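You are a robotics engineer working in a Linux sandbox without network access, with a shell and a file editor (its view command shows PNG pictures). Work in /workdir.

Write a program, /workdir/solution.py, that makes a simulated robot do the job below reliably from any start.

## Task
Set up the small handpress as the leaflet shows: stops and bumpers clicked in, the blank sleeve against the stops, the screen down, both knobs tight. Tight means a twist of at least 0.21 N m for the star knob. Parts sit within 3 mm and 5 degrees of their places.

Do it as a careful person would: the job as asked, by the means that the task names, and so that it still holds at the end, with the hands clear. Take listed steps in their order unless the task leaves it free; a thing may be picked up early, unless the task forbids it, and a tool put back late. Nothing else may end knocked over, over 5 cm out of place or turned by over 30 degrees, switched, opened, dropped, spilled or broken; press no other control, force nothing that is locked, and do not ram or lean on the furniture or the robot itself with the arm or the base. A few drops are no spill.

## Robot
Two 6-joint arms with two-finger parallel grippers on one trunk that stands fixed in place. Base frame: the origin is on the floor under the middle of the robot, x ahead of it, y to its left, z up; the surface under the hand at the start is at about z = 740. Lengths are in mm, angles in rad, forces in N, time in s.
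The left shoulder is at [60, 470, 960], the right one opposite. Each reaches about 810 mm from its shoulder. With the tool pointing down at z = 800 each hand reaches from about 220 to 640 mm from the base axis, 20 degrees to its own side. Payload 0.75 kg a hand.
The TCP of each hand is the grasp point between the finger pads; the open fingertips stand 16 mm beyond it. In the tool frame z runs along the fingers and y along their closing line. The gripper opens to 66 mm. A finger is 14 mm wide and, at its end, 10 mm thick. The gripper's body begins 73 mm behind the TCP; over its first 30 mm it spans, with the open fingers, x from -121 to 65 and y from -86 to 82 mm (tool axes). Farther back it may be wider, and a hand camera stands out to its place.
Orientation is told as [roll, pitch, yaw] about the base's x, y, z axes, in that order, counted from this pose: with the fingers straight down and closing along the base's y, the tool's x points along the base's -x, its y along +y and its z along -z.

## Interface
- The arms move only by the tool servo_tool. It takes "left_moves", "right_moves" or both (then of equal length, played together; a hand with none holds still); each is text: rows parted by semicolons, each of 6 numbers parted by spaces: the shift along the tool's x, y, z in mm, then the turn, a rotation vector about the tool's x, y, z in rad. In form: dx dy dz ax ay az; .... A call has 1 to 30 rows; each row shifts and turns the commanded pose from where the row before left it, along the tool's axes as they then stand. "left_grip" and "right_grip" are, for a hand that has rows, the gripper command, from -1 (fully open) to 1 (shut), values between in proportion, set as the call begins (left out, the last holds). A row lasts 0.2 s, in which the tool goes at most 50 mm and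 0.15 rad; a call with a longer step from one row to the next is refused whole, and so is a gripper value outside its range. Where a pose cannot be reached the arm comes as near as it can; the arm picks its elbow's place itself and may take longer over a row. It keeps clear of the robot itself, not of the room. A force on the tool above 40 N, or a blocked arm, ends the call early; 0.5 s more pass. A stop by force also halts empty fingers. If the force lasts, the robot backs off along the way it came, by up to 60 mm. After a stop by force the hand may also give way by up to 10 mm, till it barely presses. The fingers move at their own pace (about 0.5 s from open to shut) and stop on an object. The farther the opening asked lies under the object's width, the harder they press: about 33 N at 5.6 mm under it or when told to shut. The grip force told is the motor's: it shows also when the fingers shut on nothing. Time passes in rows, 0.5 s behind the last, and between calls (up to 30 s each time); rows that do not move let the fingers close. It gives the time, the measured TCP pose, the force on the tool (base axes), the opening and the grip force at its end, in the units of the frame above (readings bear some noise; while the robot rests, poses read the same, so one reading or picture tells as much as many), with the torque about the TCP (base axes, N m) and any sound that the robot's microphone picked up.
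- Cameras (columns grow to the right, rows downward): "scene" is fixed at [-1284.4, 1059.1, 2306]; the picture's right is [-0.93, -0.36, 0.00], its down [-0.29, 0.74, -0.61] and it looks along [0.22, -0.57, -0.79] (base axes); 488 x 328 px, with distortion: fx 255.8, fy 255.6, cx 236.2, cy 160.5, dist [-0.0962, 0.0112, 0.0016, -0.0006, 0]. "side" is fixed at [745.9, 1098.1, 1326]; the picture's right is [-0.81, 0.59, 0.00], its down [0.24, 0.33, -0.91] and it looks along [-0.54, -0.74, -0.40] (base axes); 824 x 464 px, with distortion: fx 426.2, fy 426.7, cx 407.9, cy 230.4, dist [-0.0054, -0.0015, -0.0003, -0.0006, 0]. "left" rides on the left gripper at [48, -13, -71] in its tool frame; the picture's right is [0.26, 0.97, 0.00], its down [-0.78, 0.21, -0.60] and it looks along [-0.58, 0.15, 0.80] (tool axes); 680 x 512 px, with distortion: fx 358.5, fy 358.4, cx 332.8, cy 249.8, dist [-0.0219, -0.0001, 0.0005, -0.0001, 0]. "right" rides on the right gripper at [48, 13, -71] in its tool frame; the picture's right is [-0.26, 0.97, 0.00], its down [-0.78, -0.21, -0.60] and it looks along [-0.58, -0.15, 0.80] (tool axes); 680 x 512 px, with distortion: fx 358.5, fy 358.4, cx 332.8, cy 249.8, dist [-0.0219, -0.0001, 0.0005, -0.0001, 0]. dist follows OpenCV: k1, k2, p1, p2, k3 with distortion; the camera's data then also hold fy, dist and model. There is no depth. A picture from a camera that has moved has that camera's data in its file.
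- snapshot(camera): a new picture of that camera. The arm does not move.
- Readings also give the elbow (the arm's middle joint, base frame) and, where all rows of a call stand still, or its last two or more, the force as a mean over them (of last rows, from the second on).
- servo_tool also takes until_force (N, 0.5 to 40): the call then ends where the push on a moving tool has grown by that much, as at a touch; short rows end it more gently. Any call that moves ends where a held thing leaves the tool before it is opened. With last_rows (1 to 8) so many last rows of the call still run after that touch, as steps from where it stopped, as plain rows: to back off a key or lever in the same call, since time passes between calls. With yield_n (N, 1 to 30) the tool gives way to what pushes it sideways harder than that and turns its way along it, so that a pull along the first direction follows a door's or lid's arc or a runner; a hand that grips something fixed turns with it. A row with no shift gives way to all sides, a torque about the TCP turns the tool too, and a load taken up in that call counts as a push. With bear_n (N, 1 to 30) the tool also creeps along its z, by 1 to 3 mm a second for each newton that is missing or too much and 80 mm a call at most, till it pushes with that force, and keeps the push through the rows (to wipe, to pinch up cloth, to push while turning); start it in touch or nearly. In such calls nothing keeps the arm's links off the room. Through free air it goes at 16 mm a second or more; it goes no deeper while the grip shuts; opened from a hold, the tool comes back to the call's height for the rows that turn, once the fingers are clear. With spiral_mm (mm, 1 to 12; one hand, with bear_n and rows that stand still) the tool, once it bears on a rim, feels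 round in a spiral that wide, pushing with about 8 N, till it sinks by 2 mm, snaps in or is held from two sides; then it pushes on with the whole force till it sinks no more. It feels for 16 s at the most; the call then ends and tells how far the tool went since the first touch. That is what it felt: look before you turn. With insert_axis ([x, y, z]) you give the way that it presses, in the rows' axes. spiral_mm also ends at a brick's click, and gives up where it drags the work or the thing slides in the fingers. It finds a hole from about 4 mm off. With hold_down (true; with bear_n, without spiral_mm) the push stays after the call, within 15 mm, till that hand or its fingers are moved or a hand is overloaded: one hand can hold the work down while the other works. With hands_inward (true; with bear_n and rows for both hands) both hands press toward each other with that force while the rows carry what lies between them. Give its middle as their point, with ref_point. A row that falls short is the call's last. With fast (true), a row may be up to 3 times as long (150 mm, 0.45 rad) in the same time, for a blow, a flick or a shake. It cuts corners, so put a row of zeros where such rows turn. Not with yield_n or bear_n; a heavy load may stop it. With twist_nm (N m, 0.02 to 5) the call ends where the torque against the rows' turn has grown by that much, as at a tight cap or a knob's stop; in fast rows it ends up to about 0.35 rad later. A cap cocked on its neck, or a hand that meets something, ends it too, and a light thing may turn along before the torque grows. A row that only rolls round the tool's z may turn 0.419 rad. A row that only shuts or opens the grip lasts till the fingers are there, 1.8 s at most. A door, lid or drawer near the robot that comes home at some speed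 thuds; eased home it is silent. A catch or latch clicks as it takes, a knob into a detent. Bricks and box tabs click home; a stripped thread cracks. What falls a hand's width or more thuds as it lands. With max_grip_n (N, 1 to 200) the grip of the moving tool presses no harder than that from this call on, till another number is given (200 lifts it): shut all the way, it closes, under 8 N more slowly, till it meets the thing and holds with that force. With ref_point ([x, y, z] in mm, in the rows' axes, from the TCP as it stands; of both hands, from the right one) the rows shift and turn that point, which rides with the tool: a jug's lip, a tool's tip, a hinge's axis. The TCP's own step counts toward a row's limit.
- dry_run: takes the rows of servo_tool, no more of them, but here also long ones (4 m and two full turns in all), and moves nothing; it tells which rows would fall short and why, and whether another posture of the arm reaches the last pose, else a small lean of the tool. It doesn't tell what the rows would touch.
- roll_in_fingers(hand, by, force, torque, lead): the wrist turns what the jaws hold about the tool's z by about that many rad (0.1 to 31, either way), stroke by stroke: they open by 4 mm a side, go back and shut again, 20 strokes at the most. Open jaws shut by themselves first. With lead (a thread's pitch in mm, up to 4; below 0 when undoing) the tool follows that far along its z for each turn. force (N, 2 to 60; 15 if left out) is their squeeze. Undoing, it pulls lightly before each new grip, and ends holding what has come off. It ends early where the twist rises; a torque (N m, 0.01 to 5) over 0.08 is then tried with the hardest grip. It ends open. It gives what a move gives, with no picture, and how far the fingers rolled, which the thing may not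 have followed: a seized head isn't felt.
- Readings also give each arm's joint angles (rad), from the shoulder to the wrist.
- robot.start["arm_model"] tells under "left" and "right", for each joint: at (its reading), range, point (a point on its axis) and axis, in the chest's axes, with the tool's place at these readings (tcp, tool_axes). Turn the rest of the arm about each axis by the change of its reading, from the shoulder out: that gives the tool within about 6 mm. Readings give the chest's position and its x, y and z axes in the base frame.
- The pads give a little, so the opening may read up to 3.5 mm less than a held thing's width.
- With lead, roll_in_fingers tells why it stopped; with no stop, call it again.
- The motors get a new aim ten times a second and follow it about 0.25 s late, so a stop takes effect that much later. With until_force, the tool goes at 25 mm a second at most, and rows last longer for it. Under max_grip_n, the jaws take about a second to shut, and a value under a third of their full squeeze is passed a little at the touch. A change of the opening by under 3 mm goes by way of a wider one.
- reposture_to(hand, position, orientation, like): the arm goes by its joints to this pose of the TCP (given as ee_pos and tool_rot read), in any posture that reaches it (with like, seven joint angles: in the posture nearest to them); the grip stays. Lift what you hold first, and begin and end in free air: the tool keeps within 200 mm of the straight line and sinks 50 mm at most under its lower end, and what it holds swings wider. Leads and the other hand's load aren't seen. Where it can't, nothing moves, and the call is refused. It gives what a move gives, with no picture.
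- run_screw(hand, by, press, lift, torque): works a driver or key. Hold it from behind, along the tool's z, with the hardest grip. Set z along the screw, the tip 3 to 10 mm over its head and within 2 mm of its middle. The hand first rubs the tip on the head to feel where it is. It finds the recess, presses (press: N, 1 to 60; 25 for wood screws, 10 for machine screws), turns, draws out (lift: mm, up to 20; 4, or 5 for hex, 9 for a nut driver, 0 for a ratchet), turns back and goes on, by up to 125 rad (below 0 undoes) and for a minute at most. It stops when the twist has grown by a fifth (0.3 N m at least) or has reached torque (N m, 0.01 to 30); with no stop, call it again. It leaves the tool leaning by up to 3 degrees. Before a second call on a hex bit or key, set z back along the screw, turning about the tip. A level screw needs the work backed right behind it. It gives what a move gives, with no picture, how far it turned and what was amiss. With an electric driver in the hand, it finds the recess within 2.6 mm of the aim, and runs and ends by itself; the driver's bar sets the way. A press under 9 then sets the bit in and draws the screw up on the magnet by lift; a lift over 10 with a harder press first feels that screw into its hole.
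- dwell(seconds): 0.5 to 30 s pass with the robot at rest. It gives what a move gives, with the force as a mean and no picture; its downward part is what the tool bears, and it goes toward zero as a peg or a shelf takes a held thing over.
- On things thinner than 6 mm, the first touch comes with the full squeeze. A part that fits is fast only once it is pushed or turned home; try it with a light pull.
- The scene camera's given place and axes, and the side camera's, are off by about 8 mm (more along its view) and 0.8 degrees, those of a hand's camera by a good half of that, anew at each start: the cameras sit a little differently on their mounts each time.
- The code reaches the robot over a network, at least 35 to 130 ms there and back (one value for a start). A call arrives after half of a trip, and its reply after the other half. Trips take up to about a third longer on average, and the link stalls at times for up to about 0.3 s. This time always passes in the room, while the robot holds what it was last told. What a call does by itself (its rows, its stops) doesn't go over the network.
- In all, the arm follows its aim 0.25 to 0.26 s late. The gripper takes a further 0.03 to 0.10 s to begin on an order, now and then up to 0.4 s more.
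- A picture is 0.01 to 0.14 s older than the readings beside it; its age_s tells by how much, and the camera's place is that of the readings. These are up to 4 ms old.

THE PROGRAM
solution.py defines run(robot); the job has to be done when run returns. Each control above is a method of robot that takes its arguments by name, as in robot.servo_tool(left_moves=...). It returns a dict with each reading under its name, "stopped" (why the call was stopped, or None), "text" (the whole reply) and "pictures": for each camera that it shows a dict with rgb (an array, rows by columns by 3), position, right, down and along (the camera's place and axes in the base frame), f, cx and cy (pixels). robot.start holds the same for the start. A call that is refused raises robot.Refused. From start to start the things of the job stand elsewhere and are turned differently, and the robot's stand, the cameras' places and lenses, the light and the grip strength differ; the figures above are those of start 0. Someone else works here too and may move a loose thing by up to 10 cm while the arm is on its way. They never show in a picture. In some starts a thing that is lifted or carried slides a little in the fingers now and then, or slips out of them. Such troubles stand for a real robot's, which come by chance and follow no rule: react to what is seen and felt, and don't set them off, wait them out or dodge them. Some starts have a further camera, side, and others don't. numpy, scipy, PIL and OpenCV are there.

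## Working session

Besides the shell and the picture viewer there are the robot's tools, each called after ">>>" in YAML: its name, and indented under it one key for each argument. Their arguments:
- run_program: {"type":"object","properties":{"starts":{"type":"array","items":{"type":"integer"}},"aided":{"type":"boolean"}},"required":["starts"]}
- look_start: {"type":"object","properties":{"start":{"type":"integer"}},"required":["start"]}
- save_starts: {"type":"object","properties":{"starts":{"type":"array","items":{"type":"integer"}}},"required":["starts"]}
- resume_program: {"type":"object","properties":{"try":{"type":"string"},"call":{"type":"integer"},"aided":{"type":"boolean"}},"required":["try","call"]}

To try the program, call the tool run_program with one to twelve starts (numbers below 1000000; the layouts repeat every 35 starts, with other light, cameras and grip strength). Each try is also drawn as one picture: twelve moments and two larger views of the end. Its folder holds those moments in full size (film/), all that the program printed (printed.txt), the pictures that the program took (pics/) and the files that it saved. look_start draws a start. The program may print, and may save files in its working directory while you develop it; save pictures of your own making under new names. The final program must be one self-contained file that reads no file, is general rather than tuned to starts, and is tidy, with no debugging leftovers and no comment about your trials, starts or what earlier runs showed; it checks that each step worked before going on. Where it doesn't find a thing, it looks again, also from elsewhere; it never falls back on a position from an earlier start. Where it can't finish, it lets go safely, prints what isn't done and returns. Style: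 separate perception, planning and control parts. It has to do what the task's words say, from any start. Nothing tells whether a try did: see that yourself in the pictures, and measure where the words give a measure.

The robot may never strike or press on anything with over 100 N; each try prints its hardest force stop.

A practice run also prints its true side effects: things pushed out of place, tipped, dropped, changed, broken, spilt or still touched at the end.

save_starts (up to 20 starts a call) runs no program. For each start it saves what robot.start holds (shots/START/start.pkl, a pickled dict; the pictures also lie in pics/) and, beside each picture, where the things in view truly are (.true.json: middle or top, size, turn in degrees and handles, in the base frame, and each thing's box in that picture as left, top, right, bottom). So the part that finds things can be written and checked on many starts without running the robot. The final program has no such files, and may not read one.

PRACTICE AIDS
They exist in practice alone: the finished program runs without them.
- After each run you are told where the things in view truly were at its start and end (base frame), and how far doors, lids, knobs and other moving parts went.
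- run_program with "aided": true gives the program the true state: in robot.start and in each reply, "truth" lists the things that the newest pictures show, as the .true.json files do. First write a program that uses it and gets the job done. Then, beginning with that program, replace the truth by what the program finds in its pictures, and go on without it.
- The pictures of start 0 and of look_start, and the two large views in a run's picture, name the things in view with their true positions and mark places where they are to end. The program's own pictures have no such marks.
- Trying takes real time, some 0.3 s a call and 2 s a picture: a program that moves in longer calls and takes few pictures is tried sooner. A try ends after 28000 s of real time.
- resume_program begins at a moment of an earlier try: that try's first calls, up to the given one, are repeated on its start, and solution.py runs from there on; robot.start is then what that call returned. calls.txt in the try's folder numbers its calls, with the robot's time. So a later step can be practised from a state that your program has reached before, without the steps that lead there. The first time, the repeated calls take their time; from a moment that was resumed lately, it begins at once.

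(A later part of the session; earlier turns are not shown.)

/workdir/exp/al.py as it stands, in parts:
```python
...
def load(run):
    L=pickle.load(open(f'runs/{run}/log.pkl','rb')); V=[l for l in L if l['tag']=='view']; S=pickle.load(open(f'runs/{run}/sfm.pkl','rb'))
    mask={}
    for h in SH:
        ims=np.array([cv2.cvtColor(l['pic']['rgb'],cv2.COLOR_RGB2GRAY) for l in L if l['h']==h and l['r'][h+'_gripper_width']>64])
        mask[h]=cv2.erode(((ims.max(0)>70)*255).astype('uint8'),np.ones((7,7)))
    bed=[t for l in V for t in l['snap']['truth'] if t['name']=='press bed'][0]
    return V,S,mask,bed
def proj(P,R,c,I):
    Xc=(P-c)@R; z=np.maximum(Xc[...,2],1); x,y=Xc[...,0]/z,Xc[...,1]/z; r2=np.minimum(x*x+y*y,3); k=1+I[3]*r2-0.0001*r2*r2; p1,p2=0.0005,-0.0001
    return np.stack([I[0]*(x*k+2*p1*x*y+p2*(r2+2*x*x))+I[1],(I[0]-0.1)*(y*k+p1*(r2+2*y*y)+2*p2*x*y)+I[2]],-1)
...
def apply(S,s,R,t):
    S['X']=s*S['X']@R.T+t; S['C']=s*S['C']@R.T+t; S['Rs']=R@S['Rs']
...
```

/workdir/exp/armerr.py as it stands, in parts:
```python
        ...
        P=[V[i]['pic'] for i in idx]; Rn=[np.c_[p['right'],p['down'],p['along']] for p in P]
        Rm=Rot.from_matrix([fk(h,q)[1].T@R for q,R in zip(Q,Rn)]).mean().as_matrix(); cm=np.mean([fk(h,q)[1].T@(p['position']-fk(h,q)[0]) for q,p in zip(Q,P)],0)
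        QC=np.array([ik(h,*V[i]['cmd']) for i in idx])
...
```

```bash
cd /workdir
cat >> exp/armerr.py <<'E'
            if mode==0:
                S.setdefault('mount',{})[h]=(cm+x[6:9],Rot.from_rotvec(x[9:12]).as_matrix()@Rm); S.setdefault('nom',{})[h]=(cm,Rm); S.setdefault('off',{})[h]=x[:6]
    pickle.dump(S,open(f'runs/{run}/sfm_w.pkl','wb'))
E
python3 exp/armerr.py 006_start1 006_start12 006_start21 006_start5 >/dev/null
cat > exp/fing.py <<'E'
from al import *
from scipy.optimize import least_squares
D=[]
for run in ['006_start1','006_start12','006_start21','006_start5']:
    L=pickle.load(open(f'runs/{run}/log.pkl','rb')); S=pickle.load(open(f'runs/{run}/sfm_w.pkl','rb'))
    print(S['nom']['left'][0],S['nom']['right'][0],S['nom']['left'][1].ravel()*100,S['nom']['right'][1].ravel()*100)
    for l in L:
        if l['tag']=='finger': D.append(dict(run=run,h=l['h'],w=l['r'][l['h']+'_gripper_width'],rgb=l['pic']['rgb'],m=S['mount'][l['h']]))
pickle.dump(D,open('exp/fingers.pkl','wb'))
I=[358.5,332.3,249.3,-0.0219]
zs=[14,8,0,-10,-20,-30,-40,-50,-60,-70]; out=[]
for z in zs:
    P=np.stack([*np.meshgrid(np.arange(-45,45,.5),np.arange(-8,62,.5)),np.full((140,180),z)],-1); bad=0;seen=0
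    for d in D:
        g=cv2.cvtColor(d['rgb'],cv2.COLOR_RGB2GRAY)
        for s in (1,-1):
            Q=(P+[0,d['w']/2,0])*[1,s,1]; uv=proj(Q,d['m'][1],d['m'][0],I).astype('float32')
            front=((Q-d['m'][0])@d['m'][1])[...,2]>1
            v=cv2.remap(g,uv,None,cv2.INTER_LINEAR); bad=bad+((v>80)&front); seen=seen+((v>0)&front)
    im=np.clip(bad*40,0,255).astype('uint8'); im=cv2.cvtColor(im,cv2.COLOR_GRAY2BGR); im[seen<3]=(90,0,0)
    im=cv2.resize(im,None,fx=1.5,fy=1.5); im[24,:]=(0,0,255); im[:,135]=(0,0,255); im[24::30,::3]=(0,200,0); im[::3,15::30]=(0,200,0); cv2.putText(im,str(z),(5,15),0,.5,(0,0,255)); out.append(im)
cv2.imwrite('v/a.png',np.vstack([np.hstack(out[:5]),np.hstack(out[5:])]))
E
python3 exp/fing.py
```

```text
[ 48.33 -12.24 -69.87] [ 47.93  12.22 -70.96] [ 25.66 -77.49 -57.76  96.65  20.65  15.22   0.13 -59.73  80.2 ] [-25.7  -77.56 -57.66  96.64 -20.57 -15.41   0.1  -59.68  80.24]
[ 48.3  -12.24 -69.41] [ 47.82  12.09 -70.96] [ 25.79 -77.43 -57.8   96.62  20.7   15.37   0.06 -59.8   80.15] [-25.54 -77.56 -57.72  96.68 -20.46 -15.29   0.05 -59.71  80.21]
[ 48.3  -12.47 -70.02] [ 47.78  12.31 -71.03] [ 25.78 -77.53 -57.66  96.62  20.69  15.39  -0.   -59.68  80.24] [-25.62 -77.54 -57.72  96.66 -20.62 -15.2   -0.11 -59.69  80.23]
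[ 48.44 -11.89 -69.57] [ 47.88  12.03 -71.03] [ 25.69 -77.53 -57.7   96.65  20.59  15.36  -0.02 -59.71  80.22] [-25.63 -77.52 -57.74  96.66 -20.57 -15.29  -0.02 -59.73  80.2 ]
```

View /workdir/v/a.png

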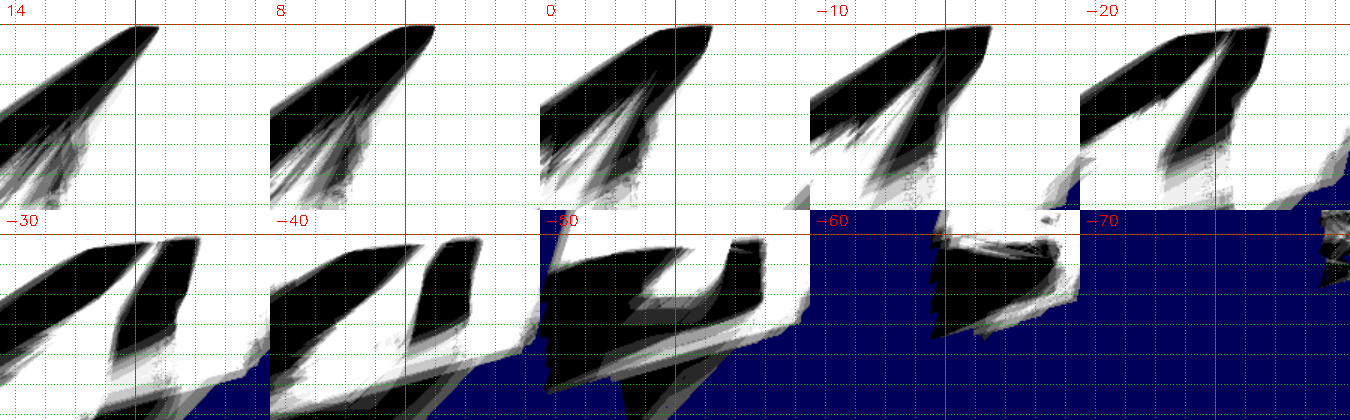

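```bash
cd /workdir; cat > src/00_head.py <<'E'
"""Set up the sleeve handpress in the order of its leaflet.

Parts of this file: geometry and kinematics, models of the things, perception,
planning, control, and the steps of the job. Lengths are in mm, angles in rad,
and poses are 4 x 4 matrices in the base frame unless a name says otherwise.
"""
import itertools

import cv2
import numpy as np
from scipy import sparse
from scipy.sparse.linalg import spsolve
from scipy.spatial import ConvexHull
from scipy.spatial.transform import Rotation

cv2.setNumThreads(1)

HANDS = ("left", "right")
DEG = np.pi / 180
X, Y, Z = np.eye(3)


class Failure(Exception):
    """A step did not work out."""


E
cat > src/10_geometry.py <<'E'
# ----------------------------------------------------------------------------
# Geometry
# ----------------------------------------------------------------------------

def unit(v):
    v = np.asarray(v, float)
    return v / np.maximum(np.linalg.norm(v, axis=-1, keepdims=True), 1e-12)


def wrap(angle):
    return (angle + np.pi) % (2 * np.pi) - np.pi


def rot(vector):
    return cv2.Rodrigues(np.asarray(vector, float))[0]


def rotvec(R):
    return Rotation.from_matrix(R[:3, :3]).as_rotvec()


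def pose(p=(0, 0, 0), R=None):
    T = np.eye(4)
    T[:3, 3] = p
    if R is not None:
        T[:3, :3] = R
    return T


def level(x, y, z, yaw=0.0):
    return pose((x, y, z), rot(Z * yaw))


def inverse(T):
    return pose(-T[:3, :3].T @ T[:3, 3], T[:3, :3].T)


def carry(T, points):
    return np.asarray(points, float) @ T[:3, :3].T + T[:3, 3]


def shifted(T, shift):
    return pose(T[:3, 3] + shift, T[:3, :3])


def turned(T, vector, point):
    """T turned by a rotation vector about a point."""
    R = rot(vector)
    return pose(point + R @ (T[:3, 3] - point), R @ T[:3, :3])


def nudged(T, twist):
    """T shifted by twist[:3] and turned about its own origin by twist[3:]."""
    return pose(T[:3, 3] + twist[:3], rot(twist[3:]) @ T[:3, :3])


def twist_between(A, B):
    return np.r_[B[:3, 3] - A[:3, 3], rotvec(B[:3, :3] @ A[:3, :3].T)]


def yaw_of(T):
    return np.arctan2(T[1, 0] - T[0, 1], T[0, 0] + T[1, 1])


def tilt_of(T):
    return np.arccos(np.clip(T[2, 2], -1, 1))


def gap(A, B):
    return np.linalg.norm(A[:3, 3] - B[:3, 3])


class Convex:
    """A convex solid: the points with normals @ point <= limits."""

    def __init__(self, corners):
        hull = ConvexHull(corners)
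        planes = np.unique(np.round(hull.equations, 5), axis=0)
        self.normals, self.limits = planes[:, :3], -planes[:, 3]
        self.corners = hull.points[hull.vertices]

    def distance(self, points):
        """Height of points over the nearest face; below zero inside."""
        return (points @ self.normals.T - self.limits).max(-1)

    def hides(self, points, eye, grow=-0.2):
        """Which points does the solid cover, seen from the eye?"""
        start = self.normals @ eye - self.limits - grow
        slope = (points - eye) @ self.normals.T
        cross = -start / np.where(np.abs(slope) < 1e-9, 1e-9, slope)
        enter = np.where(slope <= -1e-9, cross, 0).max(1)
        leave = np.where(slope > -1e-9, cross, 1).min(1)
        return enter < leave


# ----------------------------------------------------------------------------
# Kinematics
# ----------------------------------------------------------------------------

class Chain:
    """A six-joint arm whose last three axes meet in the wrist."""

    JOINTS = [0, 1, 3, 4, 5, 6]

    def __init__(self, model, chest):
        T = np.eye(4)
        axes, points = [], []
        for j in self.JOINTS:
            axis, point = np.array(model["axis"][j]), np.array(model["point"][j])
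            axes.append(T[:3, :3] @ axis)
            points.append(carry(T, point))
            T = T @ turned(np.eye(4), -unit(axis) * model["at"][j], point)
        self.sign = np.sign(axes[0][2])
        self.shoulder = points[1] + chest
        self.upper = (points[2] - points[1]) * [1, 0, 1]
        self.forearm = np.linalg.norm(points[4] - points[2])
        self.hand = np.linalg.norm(carry(T, model["tcp"]) - points[4])
        self.low, self.high = np.array(model["range"])[self.JOINTS].T

    def joints(self, q):
        """Axes and points of the joints, and the tool's pose."""
        R, point, axes, points = np.eye(3), self.shoulder, [], []
        links = (0 * Z, self.upper, self.forearm * Z, 0 * Z, 0 * Z, self.hand * Z)
        for angle, axis, link in zip(q, (self.sign * Z, Y, Y, self.sign * Z, Y, self.sign * Z), links):
            axes.append(R @ axis)
            points.append(point)
            R = R @ rot(axis * angle)
            point = point + R @ link
        return np.array(axes), np.array(points), pose(point, R)

    def forward(self, q):
        return self.joints(q)[2]

    def jacobian(self, q, point):
        """Shift of a point that rides with the tool, and its turn, per joint."""
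        axes, points, _ = self.joints(q)
        return np.c_[np.cross(axes, point - points), axes].T

    def solve(self, T):
        """Joint angles with the elbow up and the wrist bent down; None out of reach."""
        wrist = T[:3, 3] - self.hand * T[:3, 2] - self.shoulder
        upper, kink = np.linalg.norm(self.upper), np.arctan2(self.upper[0], self.upper[2])
        cosine = (wrist @ wrist - upper ** 2 - self.forearm ** 2) / (2 * upper * self.forearm)
        if abs(cosine) > 1:
            return None
        bend, waist = np.arccos(cosine), np.arctan2(wrist[1], wrist[0])
        lift = (np.arctan2(np.hypot(wrist[0], wrist[1]), wrist[2]) - kink
                - np.arctan2(self.forearm * np.sin(bend), upper + self.forearm * cosine))
        M = (rot(Z * waist) @ rot(Y * (lift + bend + kink))).T @ T[:3, :3]
        return np.array([self.sign * waist, lift, bend + kink,
                         self.sign * np.arctan2(M[1, 2], M[0, 2]), np.arccos(np.clip(M[2, 2], -1, 1)),
                         self.sign * np.arctan2(M[2, 1], -M[2, 0])])


DOWN = np.diag([-1.0, 1.0, -1.0])


def tool_axes(heading, tilt=0.0, roll=0.0):
    """Fingers down, then tilted toward the heading, then rolled about themselves."""
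    return rot(Z * heading) @ rot(-Y * tilt) @ DOWN @ rot(Z * roll)


E
cat > src/20_shapes.py <<'E'
# ----------------------------------------------------------------------------
# Models of the things
# ----------------------------------------------------------------------------

def rectangle(x0, x1, y0, y1):
    return np.array([[x0, y0], [x1, y0], [x1, y1], [x0, y1]], float)


def circle(radius, centre=(0, 0), count=20):
    angles = np.arange(count) * 2 * np.pi / count
    return np.c_[np.cos(angles), np.sin(angles)] * np.reshape(radius, (-1, 1)) + centre


def raised(outline, z):
    return np.c_[outline, np.full(len(outline), float(z))]


class Shape:
    """Convex solids, and points on the edges that a camera can see on them."""

    def __init__(self, step):
        self.step = step
        self.solids = []
        self.edges = np.zeros((0, 4, 3))    # point, tangent, normals of the two faces
        self.sharp = np.zeros(0, bool)      # the others show only as a silhouette

    def edge(self, a, b, first, second, sharp=True, count=None):
        count = count or max(1, int(round(np.linalg.norm(b - a) / self.step)))
        rows = [[a + (b - a) * (i + 0.5) / count, unit(b - a), first, second] for i in range(count)]
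        self.edges = np.concatenate([self.edges, rows])
        self.sharp = np.r_[self.sharp, [sharp] * count]
        return self

    def mark(self, outline, z, facing=Z):
        """An outline that lies in a face, such as the rim of a hole."""
        points = raised(outline, z)
        for a, b in zip(points, np.roll(points, -1, 0)):
            self.edge(a, b, facing, facing)
        return self

    def solid(self, outline, z0, z1):
        self.solids.append(Convex(np.r_[raised(outline, z0), raised(outline, z1)]))
        return self

    def prism(self, outline, z0, z1, foot=True, core=None):
        """An upright prism; core is the convex part of an outline that is not convex."""
        low, high = raised(outline, z0), raised(outline, z1)
        sides = unit(np.cross(np.roll(low, -1, 0) - low, Z))
        for i, side in enumerate(sides):
            j = (i + 1) % len(sides)
            self.edge(high[i], high[j], Z, side)
            if foot:
                self.edge(low[i], low[j], -Z, side)
            self.edge(low[j], high[j], side, sides[j], sharp=side @ sides[j] < 0.5)
        return self.solid(outline if core is None else core, z0, z1)

    def corners(self):
        return np.concatenate([solid.corners for solid in self.solids])

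    def distance(self, points):
        return np.min([solid.distance(points) for solid in self.solids], 0)

    def facing(self, eye):
        """Which edge points are turned toward an eye, given in the shape's frame."""
        sight = unit(eye - self.edges[:, 0])
        first, second = (self.edges[:, 2] * sight).sum(1), (self.edges[:, 3] * sight).sum(1)
        return np.where(self.sharp, np.maximum(first, second) > 0.12, first * second < 0)


E
cat > exp/dev.py <<'E'
import sys,pickle,glob
import numpy as np
np.set_printoptions(precision=2,suppress=True,linewidth=170)
for _f in sorted(glob.glob('/workdir/src/*.py')): exec(compile(open(_f).read(),_f,'exec'))
E
cat > exp/fing2.py <<'E'
exec(open('/workdir/exp/dev.py').read())
from scipy.optimize import least_squares
from al import proj
D=pickle.load(open('exp/fingers.pkl','rb')); I=[358.5,332.3,249.3,-0.0219]
# silhouette lines: back inner edge (tip->base), tip edge, front outer edge
keys=sorted({(d['run'],d['h']) for d in D})
def lines(x):
    a=np.array([x[0],x[1],x[2]]); b=np.array([x[3],x[4],x[5]])
    t=np.linspace(0.05,1,14)[:,None]
    A=b+t*[x[6],x[7],-50]; B=b+(a-b)*np.linspace(.25,.75,4)[:,None]; C=a+t*[x[8],x[9],-30]
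    return np.r_[A,B,C],np.r_[np.tile([x[6],x[7],-50],(14,1)),np.tile(a-b,(4,1)),np.tile([x[8],x[9],-30],(14,1))]
x=np.r_[7,0.5,15,0,0.5,15,-17,2,8,13,np.zeros(3*8)]
def uvs(x,d,s):
    P,T=lines(x); k=keys.index((d['run'],d['h'])); c=d['m'][0]+x[10+3*k:13+3*k]
    P=(P+[0,d['w']/2,0])*[1,s,1]; u=proj(P,d['m'][1],c,I); t=unit(proj(P+unit(T)*[1,s,1]*.1,d['m'][1],c,I)-u); return u,t[:,::-1]*[1,-1]
for rng in (14,10,6,4,3,2,2):
    obs=[]
    for d in D:
        if d['w']<20: continue
        g=cv2.cvtColor(d['rgb'],cv2.COLOR_RGB2GRAY).astype('float32')
        for s in (1,-1):
            u,n=uvs(x,d,s); o=np.arange(-rng-2,rng+2.1,.5); pr=cv2.remap(g,(u[:,None]+n[:,None]*o[:,None]).astype('float32'),None,cv2.INTER_LINEAR)
            dd=np.abs(pr[:,3:]-pr[:,:-3])*(np.minimum(pr[:,3:],pr[:,:-3])>0); k=dd[:,1:-1].argmax(1)+1; i=np.arange(len(k)); a,b,c=dd[i,k-1],dd[i,k],dd[i,k+1]
            off=o[k]+.75+.5*np.clip(.5*(a-c)/np.minimum(a-2*b+c,-1e-3),-1,1); ok=b>15
            obs.append((d,s,ok,u+n*off[:,None],n))
    def res(x): return np.concatenate([((uvs(x,d,s)[0]-f)*n).sum(1)[ok] for d,s,ok,f,n in obs]+[x[10:]/1.0])
    f=least_squares(res,x,loss='soft_l1',f_scale=.5); x=f.x; print(rng,np.median(abs(f.fun)),x[:10])
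print(x[10:].reshape(-1,3))
out=[]
for d in (D[0],D[2],D[12],D[13]):
    im=d['rgb'][:,:,::-1].copy()
    for s in (1,-1):
        for p in uvs(x,d,s)[0]: cv2.circle(im,tuple(np.round(p).astype(int)),1,(0,255,0),-1)
    out.append(im[80:400])
cv2.imwrite('v/a.png',np.vstack([np.hstack(out[:2]),np.hstack(out[2:])]))
E
cd /workdir; PYTHONPATH=exp python3 exp/fing2.py
```

```text
Traceback (most recent call last):
  File "/workdir/exp/fing2.py", line 1, in <module>
    exec(open('/workdir/exp/dev.py').read())
    ~~~~^^^^^^^^^^^^^^^^^^^^^^^^^^^^^^^^^^^^
  File "<string>", line 4, in <module>
  File "/workdir/src/00_head.py", line 9, in <module>
    import cv2
ModuleNotFoundError: No module named 'cv2'
```

View /workdir/v/a.png

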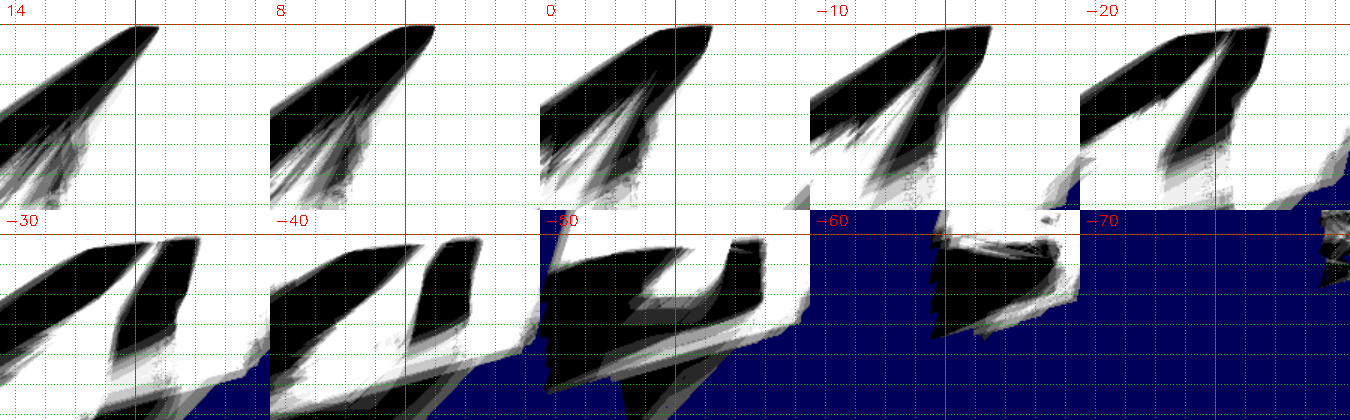

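```bash
cd /workdir; python3 exp/fing2.py
```

```text
14 0.33720303616333747 [  7.73   0.31  17.88  -2.29  -0.09  16.4  -17.9    4.99   5.5   14.93]
10 0.2939133415045915 [  7.74   0.33  18.01  -2.26  -0.02  16.63 -17.87   4.96   5.61  14.49]
6 0.28748251445529754 [  7.72   0.34  18.05  -2.26  -0.02  16.62 -17.86   4.96   5.62  14.49]
4 0.28868853877794737 [  7.7    0.35  18.08  -2.27  -0.02  16.62 -17.87   4.96   5.62  14.48]
3 0.2890946765456601 [  7.69   0.36  18.1   -2.27  -0.02  16.62 -17.86   4.96   5.62  14.46]
2 0.28976389025860344 [  7.69   0.36  18.11  -2.27  -0.02  16.62 -17.86   4.96   5.63  14.44]
2 0.2877673063594487 [  7.69   0.36  18.1   -2.27  -0.02  16.62 -17.86   4.96   5.63  14.44]
[[-0.36 -1.3   0.15]
 [ 0.01 -0.67  1.59]
 [-3.1   0.11  3.21]
 [-0.44 -0.4  -0.13]
 [ 0.17 -0.77 -0.46]
 [ 0.1   0.29 -0.39]
 [ 0.94  0.47 -1.07]
 [ 0.71  1.26  0.11]]
```

View /workdir/v/a.png

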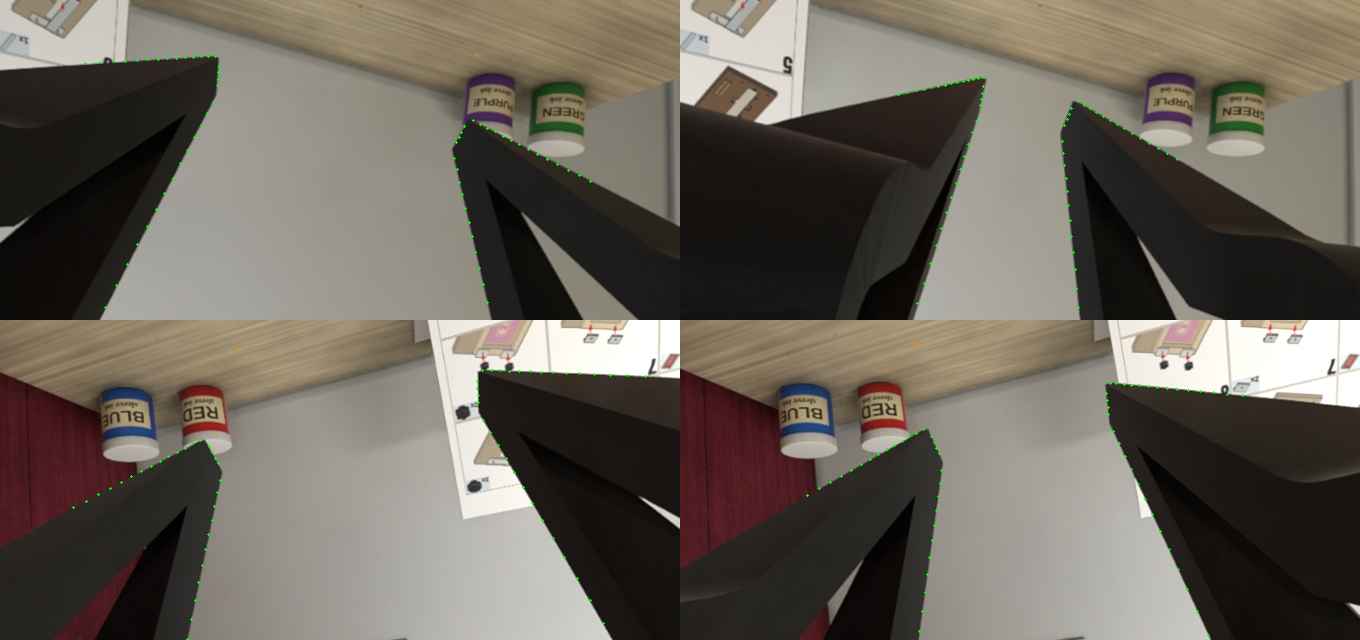

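```bash
cd /workdir; cat > src/21_hand.py <<'E'
# A finger, with y counted outward from its pad.
FINGER = [
    Convex([[-2.4, 0, 16.6], [7.7, 0, 17.6], [-2.4, 2, 16.6], [7.7, 2, 17.6], [-14, 2.5, -15], [17, 1.5, -15],
            [-11, 14, -15], [14, 16, -15]]),
    Convex([[-14, 2.5, -15], [17, 1.5, -15], [-11, 14, -15], [14, 16, -15], [-30, 6, -60], [30, 1, -50],
            [-26, 34, -60], [26, 32, -45], [26, 1, -39]]),
    Convex([[26, 1, -39], [26, 42, -39], [31, 1, -50], [31, 56, -50], [39, 4, -62], [39, 56, -62], [39, 4, -75],
            [39, 56, -75], [-30, 6, -60], [-30, 6, -75], [-26, 56, -60], [-26, 56, -75], [14, 42, -39]]),
]
# Corners of the line that a finger's silhouette follows in its own camera.
FINGER_LINE = np.array([[-20.13, 4.94, -33.4], [-2.27, -0.02, 16.62], [7.69, 0.36, 18.1], [12.19, 11.91, -5.9]])
FINGERTIP = np.array([2.7, 0.0, 16.5])
FULL_OPENING = 66.0


E
cat > src/30_view.py <<'E'
# ----------------------------------------------------------------------------
# Perception: pictures and edges
# ----------------------------------------------------------------------------

def sample(image, pixels):
    """Interpolated values of an image at an array of pixel positions."""
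    flat = pixels.reshape(-1, pixels.shape[-2], 2).astype(np.float32)
    values = cv2.remap(image, flat, None, cv2.INTER_LINEAR, borderMode=cv2.BORDER_REPLICATE)
    return values.reshape(pixels.shape[:-1] + image.shape[2:]).astype(np.float32)


def colour_step(difference, mean):
    """Size of a change of colour, relative to the brightness at which it happens."""
    grey = difference.mean(-1)
    tint = difference - grey[..., None]
    return np.sqrt(grey ** 2 + (tint ** 2).sum(-1)) / (mean.mean(-1) + 25)


class View:
    """A picture of a hand camera, with the pose from which it was taken."""

    def __init__(self, eye, picture, q, opening):
        self.eye, self.q, self.opening = eye, q, opening
        self.rgb = np.ascontiguousarray(picture["rgb"][:, :, :3])
        self.K = np.array([[picture["f"], 0, picture["cx"] - 0.5],
                           [0, picture.get("fy", picture["f"]), picture["cy"] - 0.5], [0, 0, 1]])
        self.dist = np.asarray(picture.get("dist", np.zeros(5)), float)
        self.pose = eye.tool(q) @ eye.mount
        self.mask = None

    @property
    def origin(self):
        return self.pose[:3, 3]

    @property
    def tool(self):
        return self.pose @ inverse(self.eye.mount)

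    def pixels(self, local):
        """Pixels of points given in the camera's frame."""
        depth = np.maximum(local[..., 2], 1.0)
        x, y = local[..., 0] / depth, local[..., 1] / depth
        k1, k2, p1, p2, _ = self.dist
        r2 = np.minimum(x * x + y * y, 3.0)
        radial = 1 + r2 * (k1 + k2 * r2)
        u = x * radial + 2 * p1 * x * y + p2 * (r2 + 2 * x * x)
        v = y * radial + p1 * (r2 + 2 * y * y) + 2 * p2 * x * y
        return np.stack([self.K[0, 0] * u + self.K[0, 2], self.K[1, 1] * v + self.K[1, 2]], -1)

    def project(self, points):
        return self.pixels((points - self.origin) @ self.pose[:3, :3])

    def slopes(self, points):
        """Change of each point's pixel with its place (n x 2 x 3)."""
        return np.stack([self.project(points + 0.05 * a) - self.project(points - 0.05 * a)
                         for a in (X, Y, Z)], -1) * 10

    def rays(self, pixels):
        flat = cv2.undistortPoints(np.asarray(pixels, float).reshape(-1, 1, 2), self.K, self.dist)[:, 0]
        return unit(np.c_[flat, np.ones(len(flat))] @ self.pose[:3, :3].T)

    def on_plane(self, pixels, z):
        rays = self.rays(pixels)
        return self.origin + rays * ((z - self.origin[2]) / np.minimum(rays[:, 2:], -1e-3))

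    def free(self):
        """The pixels that the fingers leave free."""
        if self.mask is None:
            self.mask = np.full(self.rgb.shape[:2], 255, np.uint8)
            to_camera = inverse(self.eye.mount)
            for side, solid in itertools.product((1, -1), FINGER):
                corners = carry(to_camera, (solid.corners + Y * self.opening / 2) * [1, side, 1])
                cuts = [a + (b - a) * (a[2] - 8) / (a[2] - b[2])
                        for a in corners[corners[:, 2] > 8] for b in corners[corners[:, 2] <= 8]]
                hull = cv2.convexHull(self.pixels(np.array([*corners[corners[:, 2] > 8], *cuts])).astype(np.int32))
                cv2.fillConvexPoly(self.mask, hull, 0)
            self.mask = cv2.erode(self.mask, np.ones((5, 5), np.uint8), borderValue=0,
                                  borderType=cv2.BORDER_CONSTANT)
        return self.mask

    def shows(self, points):
        pixels = np.round(self.project(points)).astype(int)
        height, width = self.rgb.shape[:2]
        u, v = np.clip(pixels[..., 0], 0, width - 1), np.clip(pixels[..., 1], 0, height - 1)
        return (self.free()[v, u] > 0) & ((points - self.origin) @ self.pose[:3, 2] > 20)


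class Edges:
    """The edge points of a posed shape that one view shows."""

    def __init__(self, view, shape, T, others=()):
        eye = carry(inverse(T), view.origin)
        points = carry(T, shape.edges[:, 0])
        index = np.flatnonzero(shape.facing(eye) & view.shows(points))
        for other, S in [(shape, T), *others]:
            local, eye = carry(inverse(S), points), carry(inverse(S), view.origin)
            for solid in other.solids:
                if len(index):
                    index = index[~solid.hides(local[index], eye, -0.2 if other is shape else 0.0)]
        self.view, self.index, self.points = view, index, points[index]
        self.pixels = view.project(self.points)
        slopes = view.slopes(self.points)
        self.along = unit(np.einsum("nij,nj->ni", slopes, shape.edges[index, 1] @ T[:3, :3].T))
        self.across = self.along[:, ::-1] * [1, -1]
        self.slopes = np.einsum("ni,nij->nj", self.across, slopes)

    def contrast(self, reach):
        """Offsets across the edges, and how strong an edge the picture has at each."""
        offsets = np.arange(-reach - 2, reach + 3.0)
        line = self.pixels[:, None] + self.across[:, None] * offsets[:, None]
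        left, middle, right = (sample(self.view.rgb, line + k * self.along[:, None]) for k in (-1.5, 0, 1.5))
        mean = (left + middle + right) / 3
        across = colour_step(mean[:, 2:] - mean[:, :-2], mean[:, 1:-1])
        along = colour_step(right - left, mean)[:, 1:-1] / 1.5
        return offsets[1:-1], np.maximum(across - 0.7 * along, 0)

    def search(self, reach):
        """Per point: how many pixels away the likeliest edge lies, and its weight."""
        if not len(self.index):
            return np.zeros(0), np.zeros(0)
        offsets, strength = self.contrast(reach)
        before, at, after = strength[:, :-2], strength[:, 1:-1], strength[:, 2:]
        merit = np.sqrt(at) * (at >= before) * (at >= after) * np.exp(-0.7 * (offsets[1:-1] / reach) ** 2)
        n, k = np.arange(len(merit)), merit.argmax(1)
        a, b, c = before[n, k], at[n, k], after[n, k]
        found = offsets[k + 1] + np.clip(0.5 * (a - c) / np.minimum(a - 2 * b + c, -1e-6), -0.5, 0.5)
        return found, np.clip((b - 0.02) / 0.08, 0, 1) * (merit[n, k] > 0)

    def support(self):
        """Per point, from 0 to 1: does the picture have an edge right there?"""
        found, weight = self.search(2)
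        return weight * np.exp(-0.5 * (found / 0.9) ** 2)

    def rows(self, about):
        """Change of each offset with a twist of the shape about a point."""
        return np.c_[self.slopes, np.cross(self.points - about, self.slopes)]


def robust_solve(rows, found, weight, scale, stiffness, pull):
    """The step x that best meets rows @ x = found and stays near pull, with few false edges heeded."""
    step = np.zeros(rows.shape[1])
    for width in (3 * scale, 1.5 * scale, scale, scale):
        w = weight / (1 + ((rows @ step - found) / width) ** 2) ** 2 / max(1.0, scale) ** 2
        step = np.linalg.solve(rows.T @ (rows * w[:, None]) + np.diag(stiffness),
                               rows.T @ (w * found) + stiffness * pull)
    return step


def fit_shape(shape, T, views, slack, others=(), reaches=(6, 4, 2, 2)):
    """Move a shape onto its edges; slack is how far its shift and turn are trusted, per axis."""
    start, stiffness = T, 1 / np.asarray(slack, float) ** 2
    for reach in reaches:
        seen = [Edges(view, shape, T, others) for view in views]
        found, weight = np.concatenate([edges.search(reach) for edges in seen], 1)
        rows = np.concatenate([edges.rows(T[:3, 3]) for edges in seen])
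        T = nudged(T, robust_solve(rows, found, weight, 0.4 * reach, stiffness, twist_between(T, start)))
    return T


def agreement(shape, T, views, others=()):
    """The share of a shape's edges that the views confirm, and how many points tell so."""
    support = np.concatenate([Edges(view, shape, T, others).support() for view in views])
    return support.sum() / (len(support) + 8), len(support)


E
cat > src/31_calib.py <<'E'
# ----------------------------------------------------------------------------
# Perception: where the hands and their cameras truly are
# ----------------------------------------------------------------------------

class Eye:
    """An arm as it truly is: the offsets of its joints and the seat of its camera."""

    def __init__(self, chain, picture, q):
        self.chain = chain
        self.offsets = np.zeros(6)
        axes = Rotation.from_matrix(np.c_[picture["right"], picture["down"], picture["along"]]).as_matrix()
        self.mount = inverse(chain.forward(q)) @ pose(picture["position"], axes)
        self.mount_prior = self.mount

    def tool(self, q):
        return self.chain.forward(q + self.offsets)

    def seat(self, views):
        """Find the camera's place from the open fingers, which stand still in its pictures."""
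        view = views[0]
        grey = np.sort([cv2.cvtColor(v.rgb, cv2.COLOR_RGB2GRAY) for v in views], 0)[-2:].mean(0)
        bright = np.log(grey.astype(np.float32) + 15)
        line = np.concatenate([np.linspace(a, b, n + 2)[1:-1] for a, b, n in
                               zip(FINGER_LINE, FINGER_LINE[1:], (20, 5, 16))])
        ahead = np.repeat(unit(np.diff(FINGER_LINE, axis=0)), (20, 5, 16), 0)
        points = np.concatenate([(line + Y * view.opening / 2) * [1, s, 1] for s in (1, -1)])
        tangents = np.concatenate([ahead * [s, 1, s] for s in (1, -1)])
        R, origin = self.mount[:3, :3], self.mount[:3, 3]

        def pixels(shift):
            return view.pixels((points - origin - shift) @ R)

        outward = unit(pixels(-0.1 * tangents) - pixels(0 * Z))[:, ::-1] * [1, -1]
        best = np.zeros(3)
        for step, width, span in ((1.5, 7, 9), (0.5, 3, 4), (0.15, 1.5, 4), (0.05, 1.2, 3)):
            grid = best + step * (np.indices([2 * span + 1] * 3).reshape(3, -1).T - span) @ R.T
            places = pixels(grid[:, None])
            soft = cv2.GaussianBlur(bright if step > 0.2 else grey.astype(np.float32) / 100, (0, 0), width / 2)
            rise = sample(soft, places + width * outward / 2) - sample(soft, places - width * outward / 2)
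            best = grid[rise.mean(1).argmax()]
        self.mount = self.mount_prior = shifted(self.mount, best)
        for v in views:
            v.pose, v.mask = self.tool(v.q) @ self.mount, None


def find_tracks(views, height):
    """Spots of texture that show in several views: rough places, and (view, spot, u, v) rows."""
    sift, clahe = cv2.SIFT_create(1200, contrastThreshold=0.012), cv2.createCLAHE(2, (4, 4))
    features = []
    for view in views:
        keys, codes = sift.detectAndCompute(clahe.apply(cv2.cvtColor(view.rgb, cv2.COLOR_RGB2GRAY)),
                                            cv2.erode(view.free(), np.ones((11, 11), np.uint8)))
        pixels = np.array([key.pt for key in keys]) - 0.25
        places = view.on_plane(pixels, height)
        near = np.linalg.norm(places - view.origin, axis=1) < 520
        local = view.rays(pixels[near]) @ view.pose[:3, :3]
        features.append((pixels[near], np.sqrt(codes / codes.sum(1, keepdims=True))[near],
                         places[near].astype(np.float32), local[:, :2] / local[:, 2:]))
    parent = {}

    def root(item):
        while parent.setdefault(item, item) != item:
            item = parent[item]
        return item

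    for (i, a), (j, b) in itertools.combinations(enumerate(features), 2):
        if min(len(a[0]), len(b[0])) < 20:
            continue
        unlike = 2 - 2 * a[1] @ b[1].T
        unlike[np.maximum(*(np.abs(a[2][:, None, k] - b[2][:, k]) for k in (0, 1))) > 80] = 9
        best, second = np.partition(unlike, 1, axis=1)[:, :2].T
        match = unlike.argmin(1)
        good = np.flatnonzero((best < 0.65 * np.minimum(second, 0.5))
                              & (unlike.argmin(0)[match] == np.arange(len(match))))
        if len(good) < 12:
            continue
        _, fits = cv2.findEssentialMat(a[3][good], b[3][match[good]], np.eye(3), cv2.RANSAC, 0.995, 0.003)
        if fits is not None and fits.sum() >= 10:
            for k in good[fits[:, 0] > 0]:
                parent[root((i, k))] = root((j, match[k]))
    tracks = {}
    for item in list(parent):
        tracks.setdefault(root(item), []).append(item)
    tracks = [t for t in tracks.values() if len(t) >= 3 and len({i for i, _ in t}) == len(t)]
    if len(tracks) < 60:
        raise Failure("the pictures share too little to find the arms' true poses")
    places = np.array([np.mean([features[i][2][k] for i, k in t], 0) for t in tracks], float)
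    return places, np.array([[i, n, *features[i][0][k]] for n, t in enumerate(tracks) for i, k in t])


class Bundle:
    """Joint offsets, camera seats, views and texture spots, adjusted together."""

    SCATTER = np.array([0.6] * 3 + [0.002] * 3)     # of a view about what the joints tell
    OFFSETS = np.array([0.02, 0.012, 0.015, 0.05, 0.05, 0.05])
    SEAT = np.array([0.4] * 3 + [0.006] * 3)

    def __init__(self, views, height):
        self.views = list(views)
        self.eyes = list(dict.fromkeys(view.eye for view in views))
        self.spots, self.sightings = find_tracks(views, height)
        self.error = np.inf

    def adjust(self, scales, shape=None, T=None, others=()):
        """Returns the refined pose T of a level shape, if one is given."""
        for scale in scales:
            eyes_at = 6 * len(self.views)
            shape_at = eyes_at + 12 * len(self.eyes)
            spots_at = shape_at + 6
            blocks = []     # rows, their columns, and what they should come to

            def add(rows, columns, target):
                blocks.append((rows, np.broadcast_to(columns, rows.shape), target))

            errors = []
            for i, view in enumerate(self.views):
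                own, eye = 6 * i + np.arange(6), view.eye
                sightings = self.sightings[self.sightings[:, 0] == i]
                index = sightings[:, 1].astype(int)
                points = self.spots[index]
                miss, slopes = sightings[:, 2:] - view.project(points), view.slopes(points)
                errors.append(np.linalg.norm(miss, axis=1))
                weight = 2 / np.sqrt(1 + (errors[-1] / scale) ** 2)
                columns = np.c_[np.tile(own, (len(index), 1)), spots_at + 3 * index[:, None] + np.arange(3)]
                for k in (0, 1):
                    rows = np.c_[-slopes[:, k], -np.cross(points - view.origin, slopes[:, k]), slopes[:, k]]
                    add(rows * weight[:, None], columns, miss[:, k] * weight)
                if shape is not None:
                    edges = Edges(view, shape, T, others)
                    found, weight = edges.search(max(2, round(2 * scale)))
                    weight = np.sqrt(weight) / (1 + (found / (1.5 * scale)) ** 2)
                    add(np.c_[-edges.rows(view.origin), edges.rows(T[:3, 3])] * weight[:, None],
                        np.r_[own, shape_at + np.arange(6)], found * weight)
                tool = eye.tool(view.q)
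                told, R = tool @ eye.mount, tool[:3, :3]
                seat = np.block([[R, np.cross(R.T, told[:3, 3] - carry(tool, FINGERTIP)).T], [0 * R, R]])
                rows = np.c_[np.eye(6), -eye.chain.jacobian(view.q + eye.offsets, told[:3, 3]), -seat]
                add(rows / self.SCATTER[:, None], np.r_[own, eyes_at + 12 * self.eyes.index(eye) + np.arange(12)],
                    twist_between(view.pose, told) / self.SCATTER)
            for i, eye in enumerate(self.eyes):
                back = eye.mount_prior @ inverse(eye.mount)
                slack = np.r_[self.OFFSETS, self.SEAT]
                add(1 / slack[:, None], eyes_at + 12 * i + np.arange(12)[:, None],
                    np.r_[-eye.offsets, carry(back, FINGERTIP) - FINGERTIP, rotvec(back)] / slack)
            damping = np.r_[[0.01] * 3, 1e5, 1e5, 1, np.full(self.spots.size, 0.01)]
            add(damping[:, None], shape_at + np.arange(len(damping))[:, None], 0 * damping)
            widths = np.concatenate([np.full(len(rows), rows.shape[1]) for rows, _, _ in blocks])
            A = sparse.csr_matrix((np.concatenate([b[0].ravel() for b in blocks]),
                                   np.concatenate([b[1].ravel() for b in blocks]), np.r_[0, widths.cumsum()]))
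            step = spsolve((A.T @ A).tocsc(), A.T @ np.concatenate([b[2] for b in blocks]),
                           permc_spec="MMD_AT_PLUS_A")
            for i, view in enumerate(self.views):
                view.pose = nudged(view.pose, step[6 * i:6 * i + 6])
            for i, eye in enumerate(self.eyes):
                offsets, shift, turn = np.split(step[eyes_at + 12 * i:][:12], [6, 9])
                eye.offsets = eye.offsets + offsets
                eye.mount = shifted(turned(eye.mount, turn, FINGERTIP), shift)
            if shape is not None:
                T = nudged(T, step[shape_at:spots_at])
            self.spots = self.spots + step[spots_at:].reshape(-1, 3)
            self.error = np.median(np.concatenate(errors))
        return T


E
cat > exp/cal1.py <<'E'
exec(open('/workdir/exp/dev.py').read())
import time
def mk(run,sel=lambda i:True):
    s=int(run.split('start')[1]); st=pickle.load(open(f'shots/{s}/start.pkl','rb'))
    L=pickle.load(open(f'runs/{run}/log.pkl','rb')); V=[l for l in L if l['tag']=='view']
    E={h:Eye(Chain(st['arm_model'][h],np.array(st['chest position'])),st['pictures'][h],np.array(st[h+'_joint angles'])[Chain.JOINTS]) for h in HANDS}
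    views=[View(E[l['h']],l['pic'],np.array(l['r'][l['h']+'_joint angles'])[Chain.JOINTS],l['r'][l['h']+'_gripper_width']) for i,l in enumerate(V) if sel(i)]
    truth={(t['name'],tuple(t['centre'])):t for l in V for t in l['snap']['truth']}
    return E,views,list(truth.values()),V
if __name__=='__main__':
  for run in ['006_start1','006_start12','006_start21','006_start5']:
    E,views,truth,V=mk(run); S=pickle.load(open(f'runs/{run}/sfm_w.pkl','rb')); t=time.time()
    print('mount sd',np.std([(inverse(v.eye.chain.forward(v.q))@np.r_[l['pic']['position'],1])[:3] for v,l in zip(views[:16],V)],0))
    for h in HANDS:
        E[h].seat([v for v in views if v.eye is E[h]]); print(h,E[h].mount[:3,3],S['mount'][h][0])
    t1=time.time(); B=Bundle(views,760); t2=time.time(); B.adjust([20,12,8,5,3,2,1,.7,.5,.5,.5,.5]); print('t',t1-t,t2-t1,time.time()-t2,len(B.spots),B.error)
    for h in HANDS:
        r=np.array([twist_between(v.pose,E[h].tool(v.q)@E[h].mount) for v in views if v.eye is E[h]])
        print(h,E[h].mount[:3,3],np.round(E[h].offsets*1000),np.round(S['off'][h]*1000),r.std(0)*[1,1,1,57,57,57])
    d=np.array([v.origin for v in views])-S['C']; ok=S['n']>60; print('vs sfm',d[ok].mean(0),d[ok].std(0))
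    pickle.dump((E,views,truth,B.spots,B.sightings),open(f'runs/{run}/cal.pkl','wb'))
  out=[]
  L=pickle.load(open(f'runs/{run}/log.pkl','rb'))
  for l in [l for l in L if l['tag']=='finger'][:4]:
    v=View(E['left'],l['pic'],np.zeros(6),l['r']['left_gripper_width']); im=v.rgb[:,:,::-1].copy(); im[v.free()==0,1]+=60; out.append(cv2.resize(im,None,fx=.6,fy=.6))
  cv2.imwrite('v/a.png',np.hstack(out))
E
python3 exp/cal1.py
```

```text
mount sd [0.28 0.26 0.33]
left [ 43.18 -14.35 -68.05] [ 43.49 -12.98 -68.36]
right [ 44.62  12.17 -70.11] [ 44.9   12.77 -71.29]
t 0.5911369323730469 30.952252626419067 4.339076995849609 709 0.2560587498974989
left [ 43.36 -14.6  -68.48] [-17.  -1.   0.  29.  22.  -6.] [-14.   2.  -7.  30.  23. -14.] [0.23 0.29 0.25 0.05 0.04 0.04]
right [ 45.33  11.94 -69.84] [ 36.   7.  -4. -81. -27. -43.] [ 36.   4.   5. -82. -30. -31.] [0.15 0.22 0.37 0.05 0.05 0.06]
vs sfm [ 0.57  0.51 -0.75] [2.17 1.02 0.46]
mount sd [0.63 0.45 0.47]
left [ 50.87 -11.27 -74.09] [ 54.11 -11.67 -75.72]
right [ 41.37   8.89 -61.98] [ 41.8    9.22 -61.91]
t 0.6375875473022461 31.91925859451294 5.13633131980896 847 0.2545102910284288
left [ 50.73 -11.78 -74.12] [  1.  -1.  -3.  27. -47. -28.] [  2.  -8.  16.  28. -47. -18.] [0.34 0.41 0.45 0.07 0.08 0.06]
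right [ 41.77   8.54 -62.15] [-11.  -4.  -1.  -2.   4.   2.] [ 1. -1. -3. -1.  4.  7.] [0.28 0.25 0.23 0.04 0.05 0.05]
vs sfm [ 5.35 -5.01  1.38] [1.16 0.59 0.23]
mount sd [0.35 0.26 0.35]
left [ 50.63 -11.51 -74.61] [ 49.9  -10.92 -74.17]
right [ 45.9   13.84 -73.36] [ 46.02  13.85 -73.02]
t 0.7083866596221924 31.03596806526184 3.7651963233947754 740 0.2635050145690748
left [ 50.45 -11.53 -74.65] [  3.   3.   1.   5.  -5. -45.] [  2.   1.   1.   1.  -4. -43.] [0.2  0.19 0.37 0.04 0.06 0.05]
right [ 46.68  14.31 -73.71] [  1.   3.  -3. -13.  18.  49.] [  2.   6.  -9. -14.  19.  48.] [0.33 0.23 0.33 0.05 0.04 0.05]
vs sfm [-1.23 -0.76 -0.58] [0.45 0.66 0.52]
mount sd [0.54 0.36 0.27]
left [ 40.88 -10.76 -69.88] [ 39.63 -11.11 -69.48]
right [ 44.76  16.38 -67.37] [ 43.62  15.14 -67.78]
t 0.591437816619873 39.17677307128906 4.08800745010376 756 0.27425889187088015
left [ 40.77 -10.89 -70.16] [ 27.   3.  -3. -59.   9. -35.] [ 20.   7.  -9. -58.   9. -37.] [0.28 0.17 0.38 0.03 0.04 0.04]
right [ 44.5   16.75 -67.57] [-12.   2.  -3.  16.  45.  22.] [-16.  11. -18.  15.  47.  14.] [0.27 0.25 0.38 0.04 0.05 0.04]
vs sfm [-4.78 -0.41  0.1 ] [0.98 0.37 0.45]
```

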